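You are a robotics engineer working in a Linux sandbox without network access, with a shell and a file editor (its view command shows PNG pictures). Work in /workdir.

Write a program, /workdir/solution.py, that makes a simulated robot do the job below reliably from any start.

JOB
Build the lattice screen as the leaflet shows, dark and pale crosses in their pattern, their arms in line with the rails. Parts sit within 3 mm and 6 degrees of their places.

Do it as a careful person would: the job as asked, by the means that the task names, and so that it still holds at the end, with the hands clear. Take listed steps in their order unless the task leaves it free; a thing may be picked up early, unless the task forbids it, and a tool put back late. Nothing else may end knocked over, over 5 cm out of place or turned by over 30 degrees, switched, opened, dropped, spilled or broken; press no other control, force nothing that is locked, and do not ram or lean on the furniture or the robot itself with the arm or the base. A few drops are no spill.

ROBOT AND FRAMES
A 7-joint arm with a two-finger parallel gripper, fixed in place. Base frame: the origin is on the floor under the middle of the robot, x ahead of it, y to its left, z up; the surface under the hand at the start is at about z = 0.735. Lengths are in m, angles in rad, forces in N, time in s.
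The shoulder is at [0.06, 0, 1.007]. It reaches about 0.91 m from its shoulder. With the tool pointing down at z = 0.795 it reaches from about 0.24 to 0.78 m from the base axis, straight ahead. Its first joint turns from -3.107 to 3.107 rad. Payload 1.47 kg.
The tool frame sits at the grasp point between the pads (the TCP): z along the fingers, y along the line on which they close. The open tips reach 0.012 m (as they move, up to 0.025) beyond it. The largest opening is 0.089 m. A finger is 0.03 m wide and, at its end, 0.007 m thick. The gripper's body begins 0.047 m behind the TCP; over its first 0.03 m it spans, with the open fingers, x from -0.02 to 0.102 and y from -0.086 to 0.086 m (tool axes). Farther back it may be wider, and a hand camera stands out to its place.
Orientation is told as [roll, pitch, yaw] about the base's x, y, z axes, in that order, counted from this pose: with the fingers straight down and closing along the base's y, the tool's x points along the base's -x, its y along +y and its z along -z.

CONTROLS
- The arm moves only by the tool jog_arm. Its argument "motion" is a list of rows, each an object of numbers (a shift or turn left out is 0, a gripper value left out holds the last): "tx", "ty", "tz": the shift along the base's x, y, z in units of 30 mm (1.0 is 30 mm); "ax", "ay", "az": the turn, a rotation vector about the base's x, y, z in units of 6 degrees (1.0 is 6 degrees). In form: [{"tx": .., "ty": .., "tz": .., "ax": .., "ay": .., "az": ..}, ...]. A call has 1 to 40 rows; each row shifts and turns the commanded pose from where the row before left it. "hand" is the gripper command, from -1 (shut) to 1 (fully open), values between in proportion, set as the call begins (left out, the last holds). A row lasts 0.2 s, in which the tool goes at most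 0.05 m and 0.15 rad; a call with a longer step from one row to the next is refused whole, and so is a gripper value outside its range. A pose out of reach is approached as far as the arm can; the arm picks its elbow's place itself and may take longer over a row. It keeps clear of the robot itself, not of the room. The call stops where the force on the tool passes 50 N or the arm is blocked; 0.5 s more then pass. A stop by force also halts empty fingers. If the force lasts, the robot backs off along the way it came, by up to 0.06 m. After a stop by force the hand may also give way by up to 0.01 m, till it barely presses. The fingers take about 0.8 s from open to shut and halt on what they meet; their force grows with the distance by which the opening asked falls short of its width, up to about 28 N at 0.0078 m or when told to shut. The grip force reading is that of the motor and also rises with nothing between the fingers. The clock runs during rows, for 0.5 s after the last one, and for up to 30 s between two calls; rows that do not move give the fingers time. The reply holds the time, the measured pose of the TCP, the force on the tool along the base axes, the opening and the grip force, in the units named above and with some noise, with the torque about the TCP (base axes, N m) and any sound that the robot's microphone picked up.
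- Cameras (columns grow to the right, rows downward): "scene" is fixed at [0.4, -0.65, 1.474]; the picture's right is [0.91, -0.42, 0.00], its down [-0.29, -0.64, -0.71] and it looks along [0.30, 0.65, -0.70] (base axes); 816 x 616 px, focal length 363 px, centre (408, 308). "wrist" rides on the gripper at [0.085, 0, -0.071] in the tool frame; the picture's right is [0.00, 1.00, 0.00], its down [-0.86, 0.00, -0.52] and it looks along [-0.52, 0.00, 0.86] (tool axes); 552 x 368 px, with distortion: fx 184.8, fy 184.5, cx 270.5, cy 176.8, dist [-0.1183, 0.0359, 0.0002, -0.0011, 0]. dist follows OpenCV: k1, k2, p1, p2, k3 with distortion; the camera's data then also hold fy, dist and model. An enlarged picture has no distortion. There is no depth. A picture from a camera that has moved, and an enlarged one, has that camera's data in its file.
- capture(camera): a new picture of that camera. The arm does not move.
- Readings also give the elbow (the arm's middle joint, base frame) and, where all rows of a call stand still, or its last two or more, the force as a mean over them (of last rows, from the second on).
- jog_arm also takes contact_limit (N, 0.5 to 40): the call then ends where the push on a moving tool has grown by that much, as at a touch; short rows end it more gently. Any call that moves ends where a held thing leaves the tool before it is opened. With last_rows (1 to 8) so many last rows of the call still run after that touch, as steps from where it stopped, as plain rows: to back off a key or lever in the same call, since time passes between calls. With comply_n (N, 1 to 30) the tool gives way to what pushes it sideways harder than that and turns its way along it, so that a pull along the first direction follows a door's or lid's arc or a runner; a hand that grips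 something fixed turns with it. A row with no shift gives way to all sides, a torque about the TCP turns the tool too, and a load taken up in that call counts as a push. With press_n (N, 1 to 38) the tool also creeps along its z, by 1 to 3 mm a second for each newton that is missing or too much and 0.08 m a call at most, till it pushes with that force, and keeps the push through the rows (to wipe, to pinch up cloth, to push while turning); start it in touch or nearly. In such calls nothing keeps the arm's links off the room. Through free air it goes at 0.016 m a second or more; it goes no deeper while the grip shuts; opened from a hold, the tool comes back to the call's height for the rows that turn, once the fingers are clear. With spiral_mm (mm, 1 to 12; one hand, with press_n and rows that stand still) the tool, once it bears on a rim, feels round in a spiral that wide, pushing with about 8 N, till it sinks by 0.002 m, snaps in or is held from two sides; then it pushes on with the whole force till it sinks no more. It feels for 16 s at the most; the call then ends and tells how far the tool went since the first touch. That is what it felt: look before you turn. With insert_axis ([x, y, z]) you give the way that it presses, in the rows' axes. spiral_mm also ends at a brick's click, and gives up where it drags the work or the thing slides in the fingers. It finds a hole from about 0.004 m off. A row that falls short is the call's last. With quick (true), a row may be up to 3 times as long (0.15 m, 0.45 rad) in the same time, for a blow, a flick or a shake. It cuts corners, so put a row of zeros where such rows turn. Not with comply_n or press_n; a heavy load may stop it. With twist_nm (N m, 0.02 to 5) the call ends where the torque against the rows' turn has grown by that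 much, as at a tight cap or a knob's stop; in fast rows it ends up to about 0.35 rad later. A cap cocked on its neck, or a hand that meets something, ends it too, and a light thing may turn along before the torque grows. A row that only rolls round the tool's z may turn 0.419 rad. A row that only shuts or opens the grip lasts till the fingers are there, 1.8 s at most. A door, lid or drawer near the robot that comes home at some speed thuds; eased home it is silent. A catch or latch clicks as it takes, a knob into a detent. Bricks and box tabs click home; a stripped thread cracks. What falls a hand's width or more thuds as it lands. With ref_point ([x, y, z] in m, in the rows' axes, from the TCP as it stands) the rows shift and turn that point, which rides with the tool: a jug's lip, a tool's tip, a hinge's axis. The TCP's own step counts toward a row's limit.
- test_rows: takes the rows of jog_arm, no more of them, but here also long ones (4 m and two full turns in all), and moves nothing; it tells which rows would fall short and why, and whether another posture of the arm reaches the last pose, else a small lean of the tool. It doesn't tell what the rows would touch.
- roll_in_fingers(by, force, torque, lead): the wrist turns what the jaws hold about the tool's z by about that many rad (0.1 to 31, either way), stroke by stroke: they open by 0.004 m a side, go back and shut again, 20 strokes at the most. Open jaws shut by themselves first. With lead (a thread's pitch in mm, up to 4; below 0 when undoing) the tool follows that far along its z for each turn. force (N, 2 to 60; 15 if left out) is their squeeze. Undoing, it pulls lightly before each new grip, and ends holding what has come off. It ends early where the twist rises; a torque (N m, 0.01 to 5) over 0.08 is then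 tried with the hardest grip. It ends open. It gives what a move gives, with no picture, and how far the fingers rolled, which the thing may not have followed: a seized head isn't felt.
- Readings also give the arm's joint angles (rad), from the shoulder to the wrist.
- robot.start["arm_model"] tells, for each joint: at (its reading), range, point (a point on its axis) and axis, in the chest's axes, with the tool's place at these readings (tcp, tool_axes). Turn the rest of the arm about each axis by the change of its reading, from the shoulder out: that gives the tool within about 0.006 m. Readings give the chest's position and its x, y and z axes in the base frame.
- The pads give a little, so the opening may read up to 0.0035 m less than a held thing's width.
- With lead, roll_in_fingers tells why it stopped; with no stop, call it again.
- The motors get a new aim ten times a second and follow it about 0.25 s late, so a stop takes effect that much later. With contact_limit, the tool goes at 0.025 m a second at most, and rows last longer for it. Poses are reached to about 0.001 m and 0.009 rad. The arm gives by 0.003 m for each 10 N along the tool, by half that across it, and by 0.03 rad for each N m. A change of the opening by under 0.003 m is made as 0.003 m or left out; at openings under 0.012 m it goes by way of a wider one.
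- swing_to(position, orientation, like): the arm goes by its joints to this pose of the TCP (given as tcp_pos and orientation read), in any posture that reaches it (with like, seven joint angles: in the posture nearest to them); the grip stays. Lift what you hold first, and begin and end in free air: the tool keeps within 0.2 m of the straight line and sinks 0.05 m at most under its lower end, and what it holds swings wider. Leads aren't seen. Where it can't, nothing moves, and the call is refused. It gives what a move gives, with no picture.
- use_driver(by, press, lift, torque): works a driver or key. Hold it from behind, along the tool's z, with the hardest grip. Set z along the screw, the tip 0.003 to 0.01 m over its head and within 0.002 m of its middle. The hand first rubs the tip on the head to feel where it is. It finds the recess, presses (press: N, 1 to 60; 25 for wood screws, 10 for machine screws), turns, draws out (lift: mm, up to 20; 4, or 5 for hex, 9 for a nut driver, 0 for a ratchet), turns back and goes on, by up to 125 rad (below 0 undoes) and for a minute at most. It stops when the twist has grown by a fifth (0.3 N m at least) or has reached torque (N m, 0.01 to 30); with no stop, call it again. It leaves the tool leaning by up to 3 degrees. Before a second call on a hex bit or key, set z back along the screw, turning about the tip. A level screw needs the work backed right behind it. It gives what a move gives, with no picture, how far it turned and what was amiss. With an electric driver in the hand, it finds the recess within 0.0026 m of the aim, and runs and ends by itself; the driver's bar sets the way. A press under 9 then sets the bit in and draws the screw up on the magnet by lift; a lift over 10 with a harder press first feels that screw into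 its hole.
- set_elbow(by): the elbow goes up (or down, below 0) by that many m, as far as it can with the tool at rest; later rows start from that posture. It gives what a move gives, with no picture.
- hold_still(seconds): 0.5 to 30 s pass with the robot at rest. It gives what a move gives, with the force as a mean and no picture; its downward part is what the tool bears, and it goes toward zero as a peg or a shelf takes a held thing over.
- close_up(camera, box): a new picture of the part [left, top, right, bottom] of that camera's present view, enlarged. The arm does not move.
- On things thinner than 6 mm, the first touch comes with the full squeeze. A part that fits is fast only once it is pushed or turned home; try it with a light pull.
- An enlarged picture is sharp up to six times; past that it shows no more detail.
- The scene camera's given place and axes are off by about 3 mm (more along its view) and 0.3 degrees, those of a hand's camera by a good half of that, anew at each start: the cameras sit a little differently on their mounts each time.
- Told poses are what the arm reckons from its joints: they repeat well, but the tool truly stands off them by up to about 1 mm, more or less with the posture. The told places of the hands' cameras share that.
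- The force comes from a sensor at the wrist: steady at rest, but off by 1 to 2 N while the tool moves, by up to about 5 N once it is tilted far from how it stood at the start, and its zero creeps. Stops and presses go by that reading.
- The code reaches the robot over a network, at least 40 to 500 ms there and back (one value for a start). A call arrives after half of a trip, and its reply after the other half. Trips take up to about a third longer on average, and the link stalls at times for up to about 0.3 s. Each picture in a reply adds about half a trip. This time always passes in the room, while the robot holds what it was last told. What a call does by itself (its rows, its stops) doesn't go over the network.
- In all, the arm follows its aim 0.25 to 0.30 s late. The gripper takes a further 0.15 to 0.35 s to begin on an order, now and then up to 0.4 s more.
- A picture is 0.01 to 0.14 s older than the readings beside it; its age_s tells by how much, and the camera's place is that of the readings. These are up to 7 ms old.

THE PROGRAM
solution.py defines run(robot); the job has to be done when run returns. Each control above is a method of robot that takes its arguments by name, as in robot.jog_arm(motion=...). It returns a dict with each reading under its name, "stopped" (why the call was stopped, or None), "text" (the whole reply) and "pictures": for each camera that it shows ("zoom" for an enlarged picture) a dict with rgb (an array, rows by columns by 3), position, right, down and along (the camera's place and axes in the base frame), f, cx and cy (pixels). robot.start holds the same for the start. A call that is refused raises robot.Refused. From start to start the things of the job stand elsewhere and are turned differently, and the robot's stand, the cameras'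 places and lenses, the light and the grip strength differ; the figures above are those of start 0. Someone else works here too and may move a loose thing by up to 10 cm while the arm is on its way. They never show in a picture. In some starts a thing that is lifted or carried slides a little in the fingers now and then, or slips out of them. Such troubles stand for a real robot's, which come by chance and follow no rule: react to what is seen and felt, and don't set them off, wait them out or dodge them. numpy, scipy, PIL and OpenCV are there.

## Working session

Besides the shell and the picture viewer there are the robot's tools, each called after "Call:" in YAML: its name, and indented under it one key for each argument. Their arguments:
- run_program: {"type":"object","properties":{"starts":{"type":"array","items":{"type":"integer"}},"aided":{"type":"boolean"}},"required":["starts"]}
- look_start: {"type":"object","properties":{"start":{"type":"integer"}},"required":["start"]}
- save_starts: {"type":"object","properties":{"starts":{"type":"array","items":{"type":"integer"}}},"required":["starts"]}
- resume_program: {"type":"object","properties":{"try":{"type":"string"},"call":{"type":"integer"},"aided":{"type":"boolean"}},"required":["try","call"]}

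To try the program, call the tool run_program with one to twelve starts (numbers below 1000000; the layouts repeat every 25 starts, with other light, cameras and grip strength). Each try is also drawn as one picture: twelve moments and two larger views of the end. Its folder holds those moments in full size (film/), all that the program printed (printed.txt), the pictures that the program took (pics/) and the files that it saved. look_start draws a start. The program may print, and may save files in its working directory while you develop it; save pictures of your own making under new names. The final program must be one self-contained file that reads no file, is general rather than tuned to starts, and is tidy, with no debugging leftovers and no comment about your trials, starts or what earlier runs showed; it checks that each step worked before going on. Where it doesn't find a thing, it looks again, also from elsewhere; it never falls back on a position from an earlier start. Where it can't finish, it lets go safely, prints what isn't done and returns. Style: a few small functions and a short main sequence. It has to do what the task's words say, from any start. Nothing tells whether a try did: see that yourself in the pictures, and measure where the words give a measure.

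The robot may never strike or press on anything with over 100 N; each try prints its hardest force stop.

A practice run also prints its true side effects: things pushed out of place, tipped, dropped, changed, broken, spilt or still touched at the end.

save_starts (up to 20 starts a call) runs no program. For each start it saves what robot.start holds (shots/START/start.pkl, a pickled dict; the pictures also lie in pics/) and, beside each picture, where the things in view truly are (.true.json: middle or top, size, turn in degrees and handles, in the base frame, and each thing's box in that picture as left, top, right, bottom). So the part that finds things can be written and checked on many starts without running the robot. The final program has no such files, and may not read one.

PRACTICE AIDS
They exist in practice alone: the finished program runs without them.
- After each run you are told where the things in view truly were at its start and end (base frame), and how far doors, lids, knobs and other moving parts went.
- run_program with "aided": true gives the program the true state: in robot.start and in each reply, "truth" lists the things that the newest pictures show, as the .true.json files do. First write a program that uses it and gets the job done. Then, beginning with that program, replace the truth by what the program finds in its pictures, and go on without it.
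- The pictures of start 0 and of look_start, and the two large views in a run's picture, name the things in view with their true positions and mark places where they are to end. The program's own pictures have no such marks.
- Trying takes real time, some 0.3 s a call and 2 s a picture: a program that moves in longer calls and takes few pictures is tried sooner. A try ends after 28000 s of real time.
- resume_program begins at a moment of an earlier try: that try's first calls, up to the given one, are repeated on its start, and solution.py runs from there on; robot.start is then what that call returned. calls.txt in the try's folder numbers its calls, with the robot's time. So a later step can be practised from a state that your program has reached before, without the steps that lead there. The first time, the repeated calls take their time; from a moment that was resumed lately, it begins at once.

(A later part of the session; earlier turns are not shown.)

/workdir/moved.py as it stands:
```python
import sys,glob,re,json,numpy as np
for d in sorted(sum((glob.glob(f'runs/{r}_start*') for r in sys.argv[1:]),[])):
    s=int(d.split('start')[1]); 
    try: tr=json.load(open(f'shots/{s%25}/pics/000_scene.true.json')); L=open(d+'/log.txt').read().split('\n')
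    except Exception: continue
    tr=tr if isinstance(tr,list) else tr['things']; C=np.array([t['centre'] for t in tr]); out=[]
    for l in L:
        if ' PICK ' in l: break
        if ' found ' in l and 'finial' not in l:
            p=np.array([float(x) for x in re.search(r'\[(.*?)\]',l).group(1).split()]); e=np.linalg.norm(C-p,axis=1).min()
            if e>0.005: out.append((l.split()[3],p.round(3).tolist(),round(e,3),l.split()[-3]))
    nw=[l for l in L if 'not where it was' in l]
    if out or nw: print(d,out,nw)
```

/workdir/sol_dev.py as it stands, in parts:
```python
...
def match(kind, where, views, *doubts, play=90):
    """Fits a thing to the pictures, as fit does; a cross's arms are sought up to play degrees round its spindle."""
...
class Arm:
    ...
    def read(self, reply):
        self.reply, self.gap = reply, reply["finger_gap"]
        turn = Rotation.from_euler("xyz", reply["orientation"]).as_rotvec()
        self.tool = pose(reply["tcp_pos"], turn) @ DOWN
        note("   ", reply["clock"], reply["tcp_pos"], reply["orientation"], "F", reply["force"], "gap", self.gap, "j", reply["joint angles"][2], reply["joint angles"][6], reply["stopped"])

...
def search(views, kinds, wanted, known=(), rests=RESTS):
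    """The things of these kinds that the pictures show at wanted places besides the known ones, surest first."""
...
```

View /workdir/m.png

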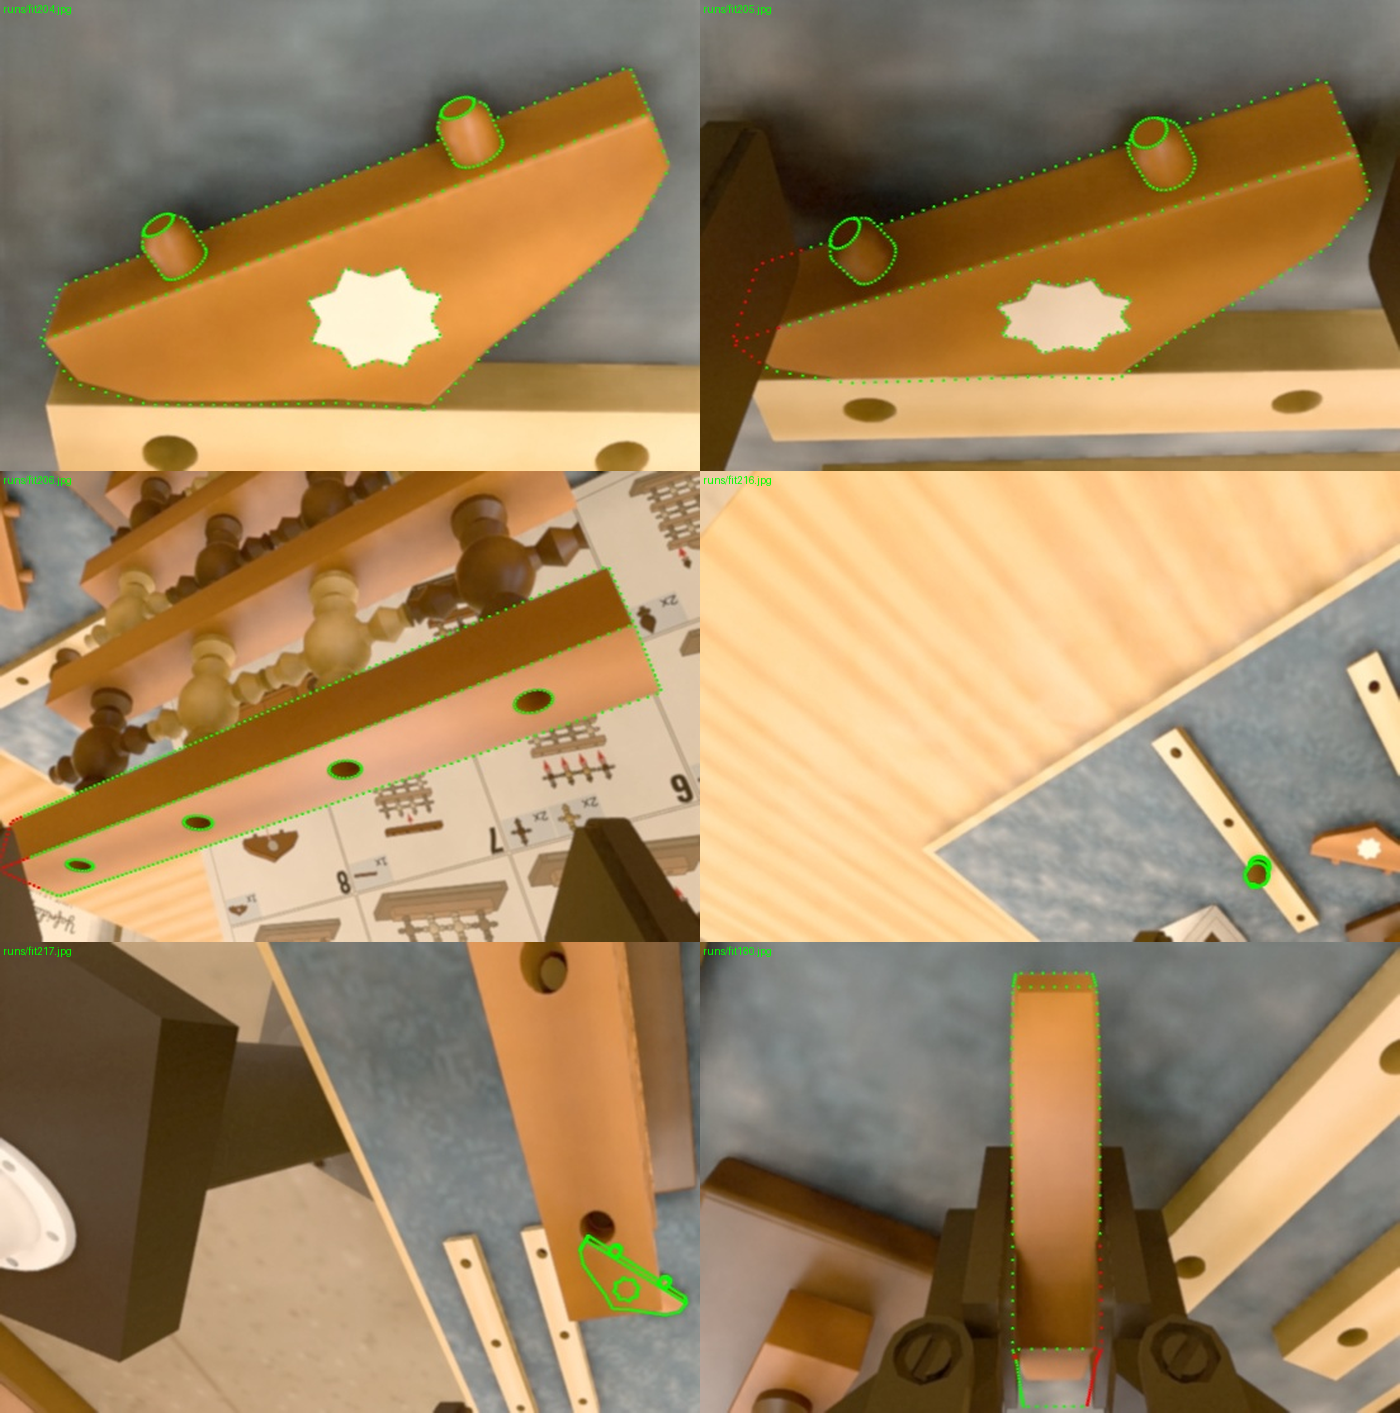

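```bash
cd /workdir; grep -n "PICK fin\|MISHAP\|LETGO\|found.*finial\|missing\|refine finial" runs/021_start1004/log.txt | cut -c1-150 | head -50
```

```text
72:91 found 9 finial False [0.5093 0.3628 0.7661] 0.66 0 0
76:91 found 9 finial False [0.4156 0.5927 0.7661] 0.6 0 0
87:91 missing []
91:94 PICK finial False [0.5093 0.3628 0.7659] firm True rolled False cost -0.33 0.02 0.034 slant 0
96:94 refine finial 0.9 [0.9 0.2 0.1] [-0.3 -0.3  0.4] fit002
99:95 refine finial 0.87 [-0.1 -0.1  0. ] [-0.   0.   0.3] fit003
114:97 refine finial 0.86 [ 1.2 -0.5 -0. ] [-0.   0.1 -0.2] fit006
116:99 PICK finial False [0.4156 0.5927 0.7659] firm True rolled False cost -0.33 0.02 0.034 slant 0
121:100 refine finial 0.92 [-0.1  0.   0.1] [ 0.4 -0.1 -0.3] fit007
124:100 refine finial 0.9 [0.2 0.  0.2] [-0.1 -0.1  1.1] fit008
139:102 refine finial 0.87 [-0.2 -0.7  0.1] [-0.1  0.  -0.4] fit011
320:137 LETGO rail [-0.26  -0.002  0.01 ]
324:137 MISHAP experiment 
405:146 refine finial 0.54 [-0.2 -0.1 -0.4] [ 0.3 -0.1  0.1] fit062
406:146 refine finial 0.66 [ 0.1 -0.1  0.1] [-0.  -0.5  0.1] fit063
409:168 missing []
542:189 LETGO cross [-0.273 -0.111  0.039]
546:189 MISHAP experiment 
626:198 refine finial 0.54 [ 0.1 -0.  -0.4] [-0.   0.2  0.1] fit103
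627:198 refine finial 0.67 [ 0.1 -0.2 -0.2] [-0.  -0.1  0. ] fit104
630:224 missing []
763:251 LETGO rail [0.284 0.006 0.015]
767:251 MISHAP experiment 
846:259 refine finial 0.56 [-0.1 -0.1  0.1] [ 0.1 -0.1  0.1] fit142
847:259 refine finial 0.67 [-0.1  0.1 -0.2] [-0.   0.1 -0. ] fit143
850:282 missing []
863:283 MISHAP the rail is not where it was 
941:290 refine finial 0.56 [ 0.1  0.1 -0.2] [-0.2  0.  -0.1] fit157
942:290 refine finial 0.67 [ 0.  -0.1  0.2] [ 0.  -0.1  0. ] fit158
945:309 missing []
1241:364 PICK finial False [0.2272 0.5307 0.7699] firm True rolled False cost -0.33 0.02 0.034 slant 1
1249:364 refine finial 0.85 [-0.1 -0.1  0. ] [ 0.2  0.6 -0.1] fit221
1252:365 refine finial 0.84 [-0.   0.1  0.1] [ 0.  -0.1  1.3] fit222
1260:366 LETGO finial [-0.159 -0.085  0.046]
1264:366 MISHAP experiment 
1337:373 refine finial 0.56 [ 0.   0.1 -0.1] [ 0.  -0.2  0.1] fit229
1338:383 found 9 finial False [-0.1154  0.912   0.7609] 0.34 50 0
1339:383 missing []
1347:398 PICK finial False [0.6526 0.3332 0.7688] firm True rolled False cost -0.33 0.02 0.034 slant 0
1355:398 refine finial 0.86 [-0.8  0.   0.2] [-0.3 -0.3  0.1] fit231
1358:398 refine finial 0.86 [ 0.7 -0.1  1.4] [0.1 0.6 0.9] fit232
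1375:402 refine finial 0.88 [-0.3  0.5  0.3] [-0.1  0.  -0.2] fit236
1381:417 MISHAP no finial can be taken 
1391:418 refine finial 0.62 [ 0.2 -0.3 -0. ] [0.2 0.1 0. ] fit237
1451:424 refine finial 0.34 [-0.3  0.3  0.8] [0.8 0.3 0.2] fit242
1452:424 missing []
1463:455 MISHAP no finial can be taken 
1472:456 refine finial 0.58 [ 0.1 -0.1 -0.2] [ 0.  -0.1  0. ] fit244
1532:462 refine finial 0.32 [-0.2  0.3  0.9] [0.1 0.4 0.4] fit249
1533:473 found 9 finial False [-0.1149  0.913   0.7585] 0.36 48 0
```

```bash
cd /workdir; python - <<'EOF'
import glob,re,numpy as np,collections
SURE={"cross":0.26,"finial":0.34,"crest":0.45,"rail":0.58}
S=collections.defaultdict(list); slid=[]; F=collections.defaultdict(list)
for p in sorted(glob.glob('runs/01[5-9]_*/log.txt')+glob.glob('runs/02*/log.txt')):
    if 'start1000' in p: continue
    L=open(p).read().splitlines(); firm=None
    for i,l in enumerate(L):
        m=re.match(r'\d+ found (\d+) (\w+) \w+ \[(.*?)\] ([\d.]+)',l)
        if m: S[m[2]].append(float(m[4])/SURE[m[2]])
        if 'SLID' in l: slid.append(p[5:-8]+' '+re.sub(r'[()\[\]]|held | +(?= )','',l))
        m=re.search(r'PICK (\w+).*firm (\w+) rolled (\w+)',l)
        if m:
            for j in range(i+1,min(i+60,len(L))):
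                if ' held ' in L[j]:
                    f=[np.linalg.norm(eval(re.search(r'F (\[.*?\])',L[k])[1])) for k in (j-2,j-1) if ' F [' in L[k]]
                    F[m[2],m[3]].append(max(f or [0])); break
                if 'PICK' in L[j]: break
for k,v in S.items(): v=np.sort(v); print(k,len(v),v[:14].round(2),(v<1.15).mean().round(3),(v<1.2).mean().round(3))
for k,v in F.items(): print(k,len(v),np.sort(v)[-8:].round(1))
print(*[s for s in slid if 'crest' in s or 'rail' in s],sep='\n')
EOF
python moved.py runs/01[5-9]_* runs/02* 2>/dev/null | tail -20; cat t_replay.py | head -30
```

```text
cross 421 [1.04 1.12 1.12 1.15 1.15 1.19 1.19 1.23 1.23 1.23 1.27 1.27 1.27 1.27] 0.007 0.017
finial 73 [1.   1.06 1.06 1.06 1.09 1.15 1.18 1.18 1.21 1.24 1.24 1.35 1.35 1.38] 0.082 0.11
crest 39 [1.04 1.31 1.4  1.47 1.47 1.47 1.49 1.49 1.49 1.51 1.53 1.56 1.56 1.56] 0.026 0.026
rail 123 [1.17 1.17 1.22 1.24 1.24 1.24 1.26 1.28 1.29 1.29 1.31 1.31 1.33 1.33] 0.0 0.016
('True', 'False') 675 [2.7 2.7 2.7 2.8 3.  3.5 3.9 4.8]
('False', 'False') 81 [2.2 2.2 2.5 2.5 3.  3.  3.1 3.1]
('False', 'True') 36 [3.4 3.6 3.7 4.  4.1 4.6 5.1 6. ]
015_start31 164 crest 0.69, -0.2, 0.2, -0.1,  0.1, -0.2, -0.2 0.76, -0.2, -0.1, 2. , -0. , -3.3, 0.2 SLID
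015_start33 123 rail 0.63,  0.1, 0. , -0.5,  0.1, -1.1, -0.3 0.95,  0.4, -0.1, -2.4,  0.6, 0.1, -0.4 SLID
015_start33 172 rail 0.66, -0.1, -0.1, 0.3,  1.8, 0.1, -0.1 0.76, -0.1, -0.7, 0.6,  4.9, -0.2, -0.1 SLID
015_start33 173 rail 0.71,  0.1, -0.3, 0. , -0.3, -0. , -0.  0.9,  0.3, -1.2, -0.8, 6.1, 0.3, 0.  SLID
015_start34 271 rail 0.54, -0.2, -0.2, -0.2, -0.4, 0.1, -0.1 0.81,  0.6, 0.3, -4. , 0.1, 2.2, 0.2 SLID
015_start36 93 rail 0.56, -0.1, 0.2, 0.7,  0. , -0.5, 0.1 0.87, -0.5, 0.2, 2.2,  0.1, -0. , -0.  SLID
015_start36 146 rail 0.49, -0.2, -0.2, 0.3, -0. , -1.6, 0.  0.87, -0.1, -0.3, 2.8, -0. , 0.1, 0.1 SLID
016_start51 134 rail 0.4, -0. , 0.6, -0.1,  2.1, 0.2, -1.  0.61, -0.4, 1.4, 3.4,  2.1, -2.3, -0.2 SLID
016_start51 142 crest 0.55, 0.6, 0. , 0.4,  0.2, -2.3, 0.5 0.65, 0. , 0.1, 2.5,  0.1, -0.3, 0.4 SLID
016_start52 65 crest 0.63,  0.3, -0.2, 0.1, -0. , -2.1, -0.1 0.7, -0.1, -0.2, 2.5, -0.1, -0.1, 0.  SLID
016_start53 180 crest 0.71, -0.1, 0. , -0.2, -0.2, 0.1, 0.3 0.8,  0.4, -0. , -1.7, -0.3, -2.9, 0.4 SLID
016_start54 70 crest 0.64, -0.1, 0. , 0.1, -0. , -0.1, 0.1 0.74,  0.1, 0.1, -1. , -0.1, -3.1, -0.  SLID
016_start54 144 crest 0.65,  0.1, -0.1, 0.2, -0.1, 0. , 0.  0.72,  0.3, -0.2, -1.1, -0.1, -3.1, 0.1 SLID
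017_start56 143 rail 0.51, -0. , 0.2, 0. ,  1. , 0.3, -0.5 0.69, -0.4, 0.5, 2.5,  2. , -1.6, -0.  SLID
017_start59 167 rail 0.44, -0.3, 0.2, 0.3,  0.1, -2.1, -0.1 0.85, -0.2, -0.1, 3.7, 0. , 0. , 0.2 SLID
017_start59 195 rail 0.34, -0.3, -0.3, -0.2, -0.7, -0.6, 0.  0.87,  1. , 0. , -5.5, -0.3, 2.3, 0.2 SLID
019_start106 243 rail 0.51, 0.1, 0.4, 0. ,  1.7, 0.2, -0.3 0.69, 0. , 0.8, 2.6,  2.3, -2. , 0.2 SLID
019_start108 95 crest 0.37, -0.2, -0.1, -0.1,  0.1, -1.5, -0.2 0.62,  0.3, -0.2, 5.9,  0.1, -0.3, -0.1 SLID
019_start108 96 crest 0.54, 0.1, 0. , 0.3, -0. , 0.4, 0.  0.66, -0.1, -0. , -0.3, -0.1, -2.2, 0.1 SLID
019_start108 183 rail 0.8,  0.6, 0.4, -0.3,  1.3, -0.4, 0.1 0.91,  0.9, 0.5, -1.2, 1.3, 0. , 0.1 SLID
019_start108 292 rail 0.73, -0. , -0.4, 0.1,  0.4, 0.3, -0.2 0.8,  0. , -0.9, -0.1,  3.5, 0.4, -0.2 SLID
019_start58 137 rail 0.51,  0.3, -0.1, 0.3, -0. , -1.4, -0.3 0.85,  0.1, -0.5, 2.6,  0. , -0.1, -0.  SLID
019_start58 176 rail 0.86, -0. , 0.3, -0.2,  1.9, -0.4, -0.2 0.91,  0. , 0.2, -0.8,  3.3, 0. , -0.2 SLID
019_start58 307 rail 0.48,  0.1, -0.4, -0.2, -1.6, -0.2, -0.1 0.57, -0.5, -1.1, 1.8, -1.7, -1. , 0.  SLID
019_start76 156 rail 0.4,  0.1, -0.2, 0.4, -0. , -1.9, 0.1 0.86, -0.1, 0.1, 4. ,  0. , -0.2, -0.  SLID
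019_start76 244 rail 0.68,  0.3, -0.1, 0.2, 1.1, 0. , 0.2 0.77,  0.4, -0.5, 1.1,  2.9, -0.7, 0.2 SLID
019_start76 249 rail 0.38, -0.5, -0.1, 0.3, -0. , -2.2, -0.1 0.86, -0.4, -0.2, 4. ,  0. , 0.1, -0.1 SLID
019_start76 251 rail 0.6, -0. , -0.1, 0.6, -0., -1., -0. 0.88,  0. , -0.2, 2.2,  0. , -0.1, 0.  SLID
019_start76 257 crest 0.53, 0.7, 0.1, 0.4, -0.1, -1.2, 0.6 0.68, 0.3, 0.2, 2.1, -0.4, -0.1, 0.5 SLID
019_start76 263 crest 0.44, -0. , -0.1, 0.2,  0.1, -1.8, -0.2 0.63,  0. , -0.1, 3.5,  0.1, -0.8, -0.2 SLID
020_start108 216 rail 0.6,  0.2, -0. , -0.5,  0.1, -1.3, -0.2 0.93,  0.3, -0. , -2.5,  0.2, 0.1, -0.1 SLID
020_start108 368 rail 0.7, -0.1, -0.4, 0.1,  0.5, 0.2, -0.2 0.78, -0.2, -0.9, 0.2,  3.7, 0.1, -0.2 SLID
020_start183 133 rail 0.52, -0. , 0.3, 0.4,  0.1, -1.5, -0.2 0.85, -0.1, 0.1, 2.9,  0. , -0.1, 0.  SLID
020_start84 178 rail 0.8, 0.1, 0.4, 1.1,  0.1, 0.2, -0.2 0.88, -0.1, 0.4, 1.7,  0. , -0. , -0.2 SLID
020_start84 220 rail 0.44, -0.1, -0. , -0.2, -0.1, -0.4, 0.4 0.85, -0.2, 0.1, -4.2, 0. , 2.2, 0.4 SLID
021_start1006 358 rail 0.62, -0.2, 0.1, -0.5,  0.4, -1. , -0.1 0.88,  0.8, 0.3, -2.7, -0.1, 0.2, 0.  SLID
021_start1006 408 rail 0.61, -0.2, -0.1, -0.5, -0.2, -0.9, -0.  0.93,  0.8, -0. , -2.7, -0.4, 0.1, 0.  SLID
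021_start1006 579 crest 0.61, -0.5, -0. , 0.2, -0. , 0.1, -0.  0.67, -1. , -0.1, 0.6, -0. , -0.1, 0.  SLID
021_start1006 580 crest 0.21, -0.2, -0. , -0.1, -0.1, -0.2, 0.  0.64, -0. , 0.1, 6.1,  0. , -0.8, -0.  SLID
021_start1008 283 rail 0.65,  0. , 0. , -0.4,  0.3, -0.7, -0.2 0.92,  1. , 0.2, -2.3,  0.2, 0.2, -0.1 SLID
021_start1008 545 rail 0.42, -0. , -0.1, 0.1, -1.1, -0.4, -0.3 0.56, -0.6, -0.9, 2.6, -1.3, -1. , -0.1 SLID
021_start1008 555 crest 0.72, -0.1, -0.2, -0.2,  0. , 0.1, -0.2 0.8,  0.4, -0. , -2.1,  0. , -3.9, -0.4 SLID
021_start1008 557 crest 0.63,  0.1, -0.2, 0. ,  0. , 0.3, -0.2 0.73, -0.5, -0.2, 1.8,  0. , 4.1, -0.1 SLID
021_start1009 352 rail 0.46, 0. , 0.8, 0.2,  4.1, -0.1, -0.5 0.59, -1.1, 1.4, 2.7,  2.8, -1.7, -0.1 SLID
021_start1009 410 rail 0.51, -0.3, 0.7, -0.2,  2. , 0.8, -0.1 0.74, -0. , 0.8, -3. , 3.2, 2.8, 0.1 SLID
"""Replays the first survey of a run from its stored pictures."""
import sys, glob, pickle, time, resource, numpy as np
import sol_dev as S, ut
from sol_dev import *
import sim
def replay(run):
    s=int(run.split('start')[1]); fs=sorted(glob.glob(f'runs/{run}/pics/*_zoom.png'),key=lambda f:int(f.split('/')[-1].split('_')[0]))
    start=pickle.load(open(f'shots/0/start.pkl','rb')); A=S.Arm; S.Arm=lambda r:sim.FakeArm(start); b=Builder(None); S.Arm=A
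    View.mount=np.eye(4)
    V=[View.taken(ut.load(f),0.0887) for f in fs[:36]]
    b.look_at=lambda *a:V[28:36]
    views=V[:28]; views+=b.find_foot(views); b.take_stock(views)
    return b,views
if __name__=='__main__':
    for run in sys.argv[1:]:
        t=time.time(); b,_=replay(run); s=int(run.split('start')[1])
        print(run,round(time.time()-t),'s',resource.getrusage(0).ru_maxrss//1000,'MB',[str(x) for x in b.missing()])
        tr=ut.truth(s%25)
        for th in b.loose:
            o=min(tr,key=lambda t:np.linalg.norm(th.place-t['centre']))
            yaw=np.degrees(np.arctan2(th.pose[1,0],th.pose[0,0]))
            print(th.kind,th.dark,th.place.round(3),round(th.support,2),'slant',round(slant(th.pose)/DEG),'yaw',round(yaw%180),'|',o['name'][:12],round(np.linalg.norm(th.place-o['centre'])*1000,1),[v for k,v in o.items() if 'turn' in k or 'yaw' in k])
```

```bash
cd /workdir; f(){ grep -n "PICK\|held\|lowered\|MISFIT\|MISHAP" runs/$1/log.txt | awk -F'[: ]' -v a=$2 -v b=$3 '$2>=a && $2<=b' | sed 's/[][()]//g; s/  */ /g' | cut -c1-150; echo; }; f 020_start84 212 226; f 017_start59 186 198; f 015_start34 262 274; f 021_start1008 552 560; f 016_start54 142 148;  f 016_start53 178 184
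```

```text
700:218 PICK rail False 0.8182 0.2729 0.7525 firm False rolled True cost 4.27 0.026 0.04 slant 9
713:220 held rail 0.44, -0.1, -0. , -0.2, -0.1, -0.4, 0.4 0.85, -0.2, 0.1, -4.2, 0. , 2.2, 0.4 SLID
718:222 held rail 0.9, -0., 0., 0., 0.2, -0.1, -0.1 0.9, -0. , 0. , 0.1, 0.3, -0.2, -0.1 
722:222 lowered, high by -0.7 -0.1 -0.5
727:223 PICK rail False 0.6063 0.2762 0.7528 firm True rolled False cost 0.33 0.026 0.038 slant 0
743:224 held rail 0.88, -0.1, 0.3, 0.3, 0.1, -0. , -0.2 0.9, -0.1, 0.3, 0.4, 0. , -0.1, -0.2 
748:226 held rail 0.85, -0. , -0.1, 0. , 0. , -0.1, -0.1 0.85, -0. , -0.1, 0. , 0. , -0.1, -0.1 
752:226 lowered, high by 0.4 -0.1 0.5
756:226 MISFIT rail 0.6 0.2 0.4358 0.4437 0.9784

761:194 PICK rail False 0.8186 0.2711 0.7532 firm False rolled True cost 4.57 0.026 0.044 slant 14
774:195 held rail 0.34, -0.3, -0.3, -0.2, -0.7, -0.6, 0. 0.87, 1. , 0. , -5.5, -0.3, 2.3, 0.2 SLID
779:196 held rail 0.93, 0.1, -0.2, 0.2, -0.5, 0.1, 0.1 0.94, 0.2, -0.3, 0.4, -0.1, -0.1, 0. 
783:196 lowered, high by -0.9 -0.8 0.1
788:197 PICK rail False 0.6284 0.2533 0.7539 firm True rolled False cost 0.33 0.026 0.038 slant 0
804:198 held rail 0.92, 0.2, -0.2, -0. , -0.1, 0. , 0. 0.92, 0.2, -0.3, -0. , -0., 0., 0. 
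809:198 held rail 0.86, 0.1, 0.1, -0.2, 0., 0., 0. 0.85, 0.1, 0.1, -0.2, 0., 0., 0. 
813:198 lowered, high by 0.2 0.2 0.7

785:270 PICK rail False 0.8186 0.273 0.7528 firm False rolled True cost 4.27 0.026 0.04 slant 9
798:271 held rail 0.54, -0.2, -0.2, -0.2, -0.4, 0.1, -0.1 0.81, 0.6, 0.3, -4. , 0.1, 2.2, 0.2 SLID
802:272 held rail 0.88, -0.2, -0.1, 0. , -0.5, 0. , -0. 0.89, -0.3, -0.2, 0.2, -0.4, -0. , -0. 
806:272 lowered, high by 0.5 0.7 -0.2
811:273 PICK rail False 0.6709 0.2551 0.7536 firm True rolled False cost 0.13 0.026 0.038 slant 0
827:274 held rail 0.88, 0.3, -0. , 0.2, 0., -0., -0. 0.89, 0.3, -0. , 0.2, 0., -0., -0. 
832:274 held rail 0.83, 0.1, 0.1, 0. , 0. , -0.2, -0. 0.83, 0.1, 0.1, 0. , 0. , -0.2, -0. 
836:274 lowered, high by -0.1 0.2 0.3
840:274 MISFIT rail 0.2 0.1 0.4357 0.4439 0.9792

1561:552 held rail 0.86, 0.1, 0.1, 0.2, -0. , -0.1, -0.1 0.86, 0.2, 0.1, 0.3, -0. , -0.1, -0.1 
1565:552 lowered, high by -0.4 0.4 1.5
1569:552 MISFIT rail 1.5 0.4 0.2935 0.514 0.9791
1579:553 MISFIT rail 0.6 0.3 0.2943 0.5144 0.9784
1582:553 MISFIT dark cross 1.5 0.4 0.3469 0.4605 0.9444
1585:553 MISFIT cross 1.7 0.8 0.3114 0.4955 0.9443
1588:553 MISFIT cross 2.3 0.5 0.2756 0.5308 0.9444
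1591:553 MISFIT dark cross 1.5 0.5 0.2412 0.5667 0.9439
1593:554 PICK crest False 0.5265 0.3861 0.7728 firm True rolled False cost -0.27 0.014 0.026000000000000002 slant 0
1609:555 held crest 0.72, -0.1, -0.2, -0.2, 0. , 0.1, -0.2 0.8, 0.4, -0. , -2.1, 0. , -3.9, -0.4 SLID
1614:557 held crest 0.63, 0.1, -0.2, 0. , 0. , 0.3, -0.2 0.73, -0.5, -0.2, 1.8, 0. , 4.1, -0.1 SLID
1618:558 held crest 0.67, 0.1, 0.2, 0.1, 0. , -0.3, 0.1 0.68, 0.4, 0.2, -0.9, -0. , -2.6, -0. 
1623:558 lowered, high by 0.6 0.2 1. 
1627:558 MISFIT crest 0.3 1.8 0.294 0.5142 1.0033

772:142 MISFIT rail 0.7 0.2 0.4005 0.4799 0.9795
775:142 MISFIT dark cross 0.6 0.3 0.454 0.4273 0.9448
778:142 MISFIT cross 0.9 0.5 0.4184 0.4618 0.9449
781:142 MISFIT cross 0.7 0.8 0.3828 0.4973 0.9447
784:142 MISFIT dark cross 0.8 0.4 0.3471 0.5324 0.9444
786:143 PICK crest False 0.635 0.3515 0.7726 firm True rolled False cost -0.27 0.014 0.026000000000000002 slant 0
797:144 held crest 0.65, 0.1, -0.1, 0.2, -0.1, 0. , 0. 0.72, 0.3, -0.2, -1.1, -0.1, -3.1, 0.1 SLID
802:145 held crest 0.66, -0.4, 0.1, -0.2, 0. , 0.8, 0. 0.71, -0.8, 0.2, 0.9, 0. , 3.2, -0.1 
807:145 lowered, high by 1. -0.6 10.2
811:145 held crest 0.66, 0.4, -0.2, 0.2, -0. , -0.4, -0.1 0.69, 0.4, -0.1, 1.3, -0. , 2.3, -0.1 
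816:146 lowered, high by -0.4 0.2 3.7
820:146 lowered, high by 0.3 -0.7 0.7
824:146 MISFIT crest 0.1 0.3 0.4009 0.4802 1.0043

789:178 MISFIT rail 0.5 0.1 0.3649 0.5146 0.9793
792:178 MISFIT dark cross 0.7 0.8 0.4185 0.4623 0.9443
795:178 MISFIT cross 0.7 0.4 0.3831 0.4971 0.9442
798:178 MISFIT cross 0.7 0.5 0.3474 0.5322 0.9442
801:179 MISFIT dark cross 0.8 0.3 0.3111 0.5675 0.9442
803:179 PICK crest False 0.598 0.3877 0.7724 firm True rolled False cost -0.27 0.014 0.026000000000000002 slant 0
816:180 held crest 0.71, -0.1, 0. , -0.2, -0.2, 0.1, 0.3 0.8, 0.4, -0. , -1.7, -0.3, -2.9, 0.4 SLID
821:181 held crest 0.72, 0.1, -0.1, 0.1, -0.1, -0.2, -0. 0.7, -0.2, -0.1, 1.5, -0.1, 2.8, 0. 
826:181 lowered, high by 0.9 -0.7 4.1
830:181 lowered, high by -0.8 -0. 0.8
834:181 MISFIT crest 0.3 0.4 0.3651 0.5147 1.0041
836:184 PICK finial False 0.1348 0.6232 0.7703 firm True rolled False cost -0.33 0.02 0.034 slant 0
```

```bash
cd /workdir; R=runs/021_start1004; grep -n " foot " $R/log.txt | cut -c1-330; sed -n '1275,1280p;1334,1341p' $R/log.txt | cut -c1-130; ls $R/*.pkl; grep -n "close_up" $R/calls.txt | awk '{print $1,$2,$3,$4}' | sed -n '1,3p'; ls $R/pics | sed -n '1,6p'; t=$(sed -n 1280p $R/log.txt | awk '{print $2}'); echo $t; sed -n '1,5p' $R/calls.txt | cut -c1-150; cat ut.py | head -30
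```

```text
68:27 foot [[ 0.7068  0.7073  0.0083  0.4006]  [-0.7074  0.7068  0.0081  0.4787]  [-0.0002 -0.0116  0.9999  0.7689]  [ 0.      0.      0.      1.    ]] mount [ 0.22 -0.42  1.15  0.77  3.56  2.13] 0.8419616167418335
184:112 refine foot 0.95 [ 0.4  0.1 -0.1] [-0.  0. -0.] fit021
211:118 refine foot 0.97 [0.1 0.3 0.1] [-0.  0.  0.] fit027
239:125 refine foot 0.79 [-0.4 -0.6  0.1] [ 0. -0.  0.] fit033
270:132 refine foot 0.75 [ 0.1  0.2 -0. ] [0. 0. 0.] fit039
366     1592.7 [0.3351, 0.4639, 1.0684] [-0.002, -0.351, 0.254] F [0.0, 0.5, 0.7] gap 0.0887 j 0.093 -2.145 None
366     1593.5 [0.3367, 0.4619, 1.07] [-0.002, -0.351, 0.254] F [-0.1, 0.4, 0.6] gap 0.0887 j 0.091 -2.15 None
367 refine crest 0.55 [-0.2 -0.3 -0.3] [-0.9  0.8  1.2] fit224
367 INSPECT 0 True
367 MISFIT crest 0.6 1.8 [0.4008 0.4787 1.0039]
367 refine rail 0.65 [ 0.2  0.3 -0.2] [ 0.1 -0.1  0. ] fit225
372     1653.9 [0.0041, 0.527, 1.0196] [-0.003, 0.0, -3.039] F [-0.6, 0.3, 0.3] gap 0.0887 j 0.051 1.578 None
372 swung [-0.4 -0.1 -0.4  3.   0.3 -2.1]
372     1654.7 [0.0041, 0.5269, 1.0197] [-0.003, 0.0, -3.039] F [-0.3, 0.3, 0.5] gap 0.0887 j 0.052 1.58 None
373 refine finial 0.56 [ 0.   0.1 -0.1] [ 0.  -0.2  0.1] fit229
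383 found 9 finial False [-0.1154  0.912   0.7609] 0.34 50 0
383 missing []
383 lay230
383 /workdir/runs/021_start1004 483 MB
runs/021_start1004/lay001.pkl
runs/021_start1004/lay065.pkl
runs/021_start1004/lay106.pkl
runs/021_start1004/lay145.pkl
runs/021_start1004/lay160.pkl
runs/021_start1004/lay230.pkl
runs/021_start1004/lay243.pkl
runs/021_start1004/lay250.pkl
runs/021_start1004/lay257.pkl
runs/021_start1004/lay264.pkl
runs/021_start1004/lay271.pkl
runs/021_start1004/lay278.pkl
runs/021_start1004/lay285.pkl
7:7 6.8 s close_up
8:8 7.1 s close_up
11:11 10.0 s close_up
000_scene.json
000_scene.png
000_wrist.json
000_wrist.png
008_zoom.json
008_zoom.png
refine
1 1.0 s jog_arm
2 1.9 s swing_to
3 2.8 s jog_arm
4 4.9 s jog_arm
5 5.9 s swing_to
import json,numpy as np,cv2,glob
from PIL import Image
def load(f):
    d=json.load(open(f.replace('.png','.json')))
    d={k:(np.array(v) if isinstance(v,list) else v) for k,v in d.items()}
    d['rgb']=np.array(Image.open(f).convert('RGB')); return d
def proj(c,P):
    v=np.asarray(P)-c['position']; z=v@c['along']; x=v@c['right']/z; y=v@c['down']/z
    if 'dist' in c:
        k=c['dist']; q=x*x+y*y; r=1+k[0]*q+k[1]*q*q
        x,y=x*r+2*k[2]*x*y+k[3]*(q+2*x*x), y*r+k[2]*(q+2*y*y)+2*k[3]*x*y
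    return np.stack([c['cx']+c['f']*x,c['cy']+c.get('fy',c['f'])*y],-1)
def rect(c,O,ex,ey,w,h,res,grid=None):
    xs=np.arange(-w/2,w/2,res); ys=np.arange(h/2,-h/2,-res)
    P=np.array(O)+xs[None,:,None]*np.array(ex)+ys[:,None,None]*np.array(ey)
    uv=proj(c,P).astype(np.float32)
    im=cv2.remap(c['rgb'],uv[...,0],uv[...,1],cv2.INTER_CUBIC)
    if grid:
        o=im.copy()
        for k in range(-200,200):
            x=int(round((k*grid+w/2)/res)); y=int(round((h/2-k*grid)/res))
            col=(0,255,0) if k%5==0 else (255,255,255)
            cv2.line(o,(x,0),(x,9999),col,1); cv2.line(o,(0,y),(9999,y),col,1)
            if k%5==0:
                cv2.putText(im,f'{k*grid*1000:.0f}',(x+2,12),0,0.45,(0,0,255),1); cv2.putText(im,f'{k*grid*1000:.0f}',(2,y-2),0,0.45,(0,0,255),1)
        im=cv2.addWeighted(im,0.8,o,0.2,0)
    return im
def save(im,f='/workdir/m.png'): Image.fromarray(im).save(f)
def ray(c,u,v): 
    return c['along']+c['right']*(u-c['cx'])/c['f']+c['down']*(v-c['cy'])/c['f']
```

```bash
cd /workdir; ls; wc -l src/*
```

```text
a.txt
b.txt
build.sh
caught.py
dbg0.png
dbg1.png
dbg10.png
dbg3.png
dbg6.png
drops
edit.py
exp1.py
exp2.py
exp_lib.py
final.py
found0.pkl
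found1.pkl
found10.pkl
found11.pkl
found2.pkl
found3.pkl
found4.pkl
found5.pkl
found7.pkl
found8.pkl
found9.pkl
lay0.pkl
lay1.pkl
lay10.pkl
lay2.pkl
lay3.pkl
lay5.pkl
lay6.pkl
lay8.pkl
lay9.pkl
lib0.py
lib1.py
log.txt
m.png
m2.png
mont.py
moved.py
pics
runs
shots
show_true.py
sim.py
sol_dev.py
sol_final.py
solution.py
src
src_v1
src_v2
src_v3
src_v4
src_v5
src_v6
src_v7
start0
summ.sh
t1.py
t2.py
t8.py
t_183.py
t_35.py
t_42.py
t_42b.py
t_board.py
t_c1.py
t_cal.py
t_cal2.py
t_cov.py
t_crest.py
t_d15.py
t_dbg.py
t_drop.py
t_e.py
t_far.py
t_fin.py
t_fin2.py
t_fin3.py
t_fin4.py
t_find.py
t_fit.py
t_hand.py
t_held.py
t_held2.py
t_held_set.py
t_insp.py
t_l15.py
t_lc.py
t_mast.py
t_pinch.py
t_r10.py
t_r2.py
t_ready.py
t_replay.py
t_res.py
t_s3.py
t_s3b.py
t_s5.py
t_s5b.py
t_scan.py
t_see.py
t_shape.py
t_star.py
t_star2.py
t_starts.py
t_w.py
ut.py
  284 src/a_geometry.py
  242 src/b_vision.py
  144 src/c_arm.py
  159 src/d_find.py
  266 src/e_plan.py
  649 src/f_build.py
   44 src/z_dev.py
 1788 total
```

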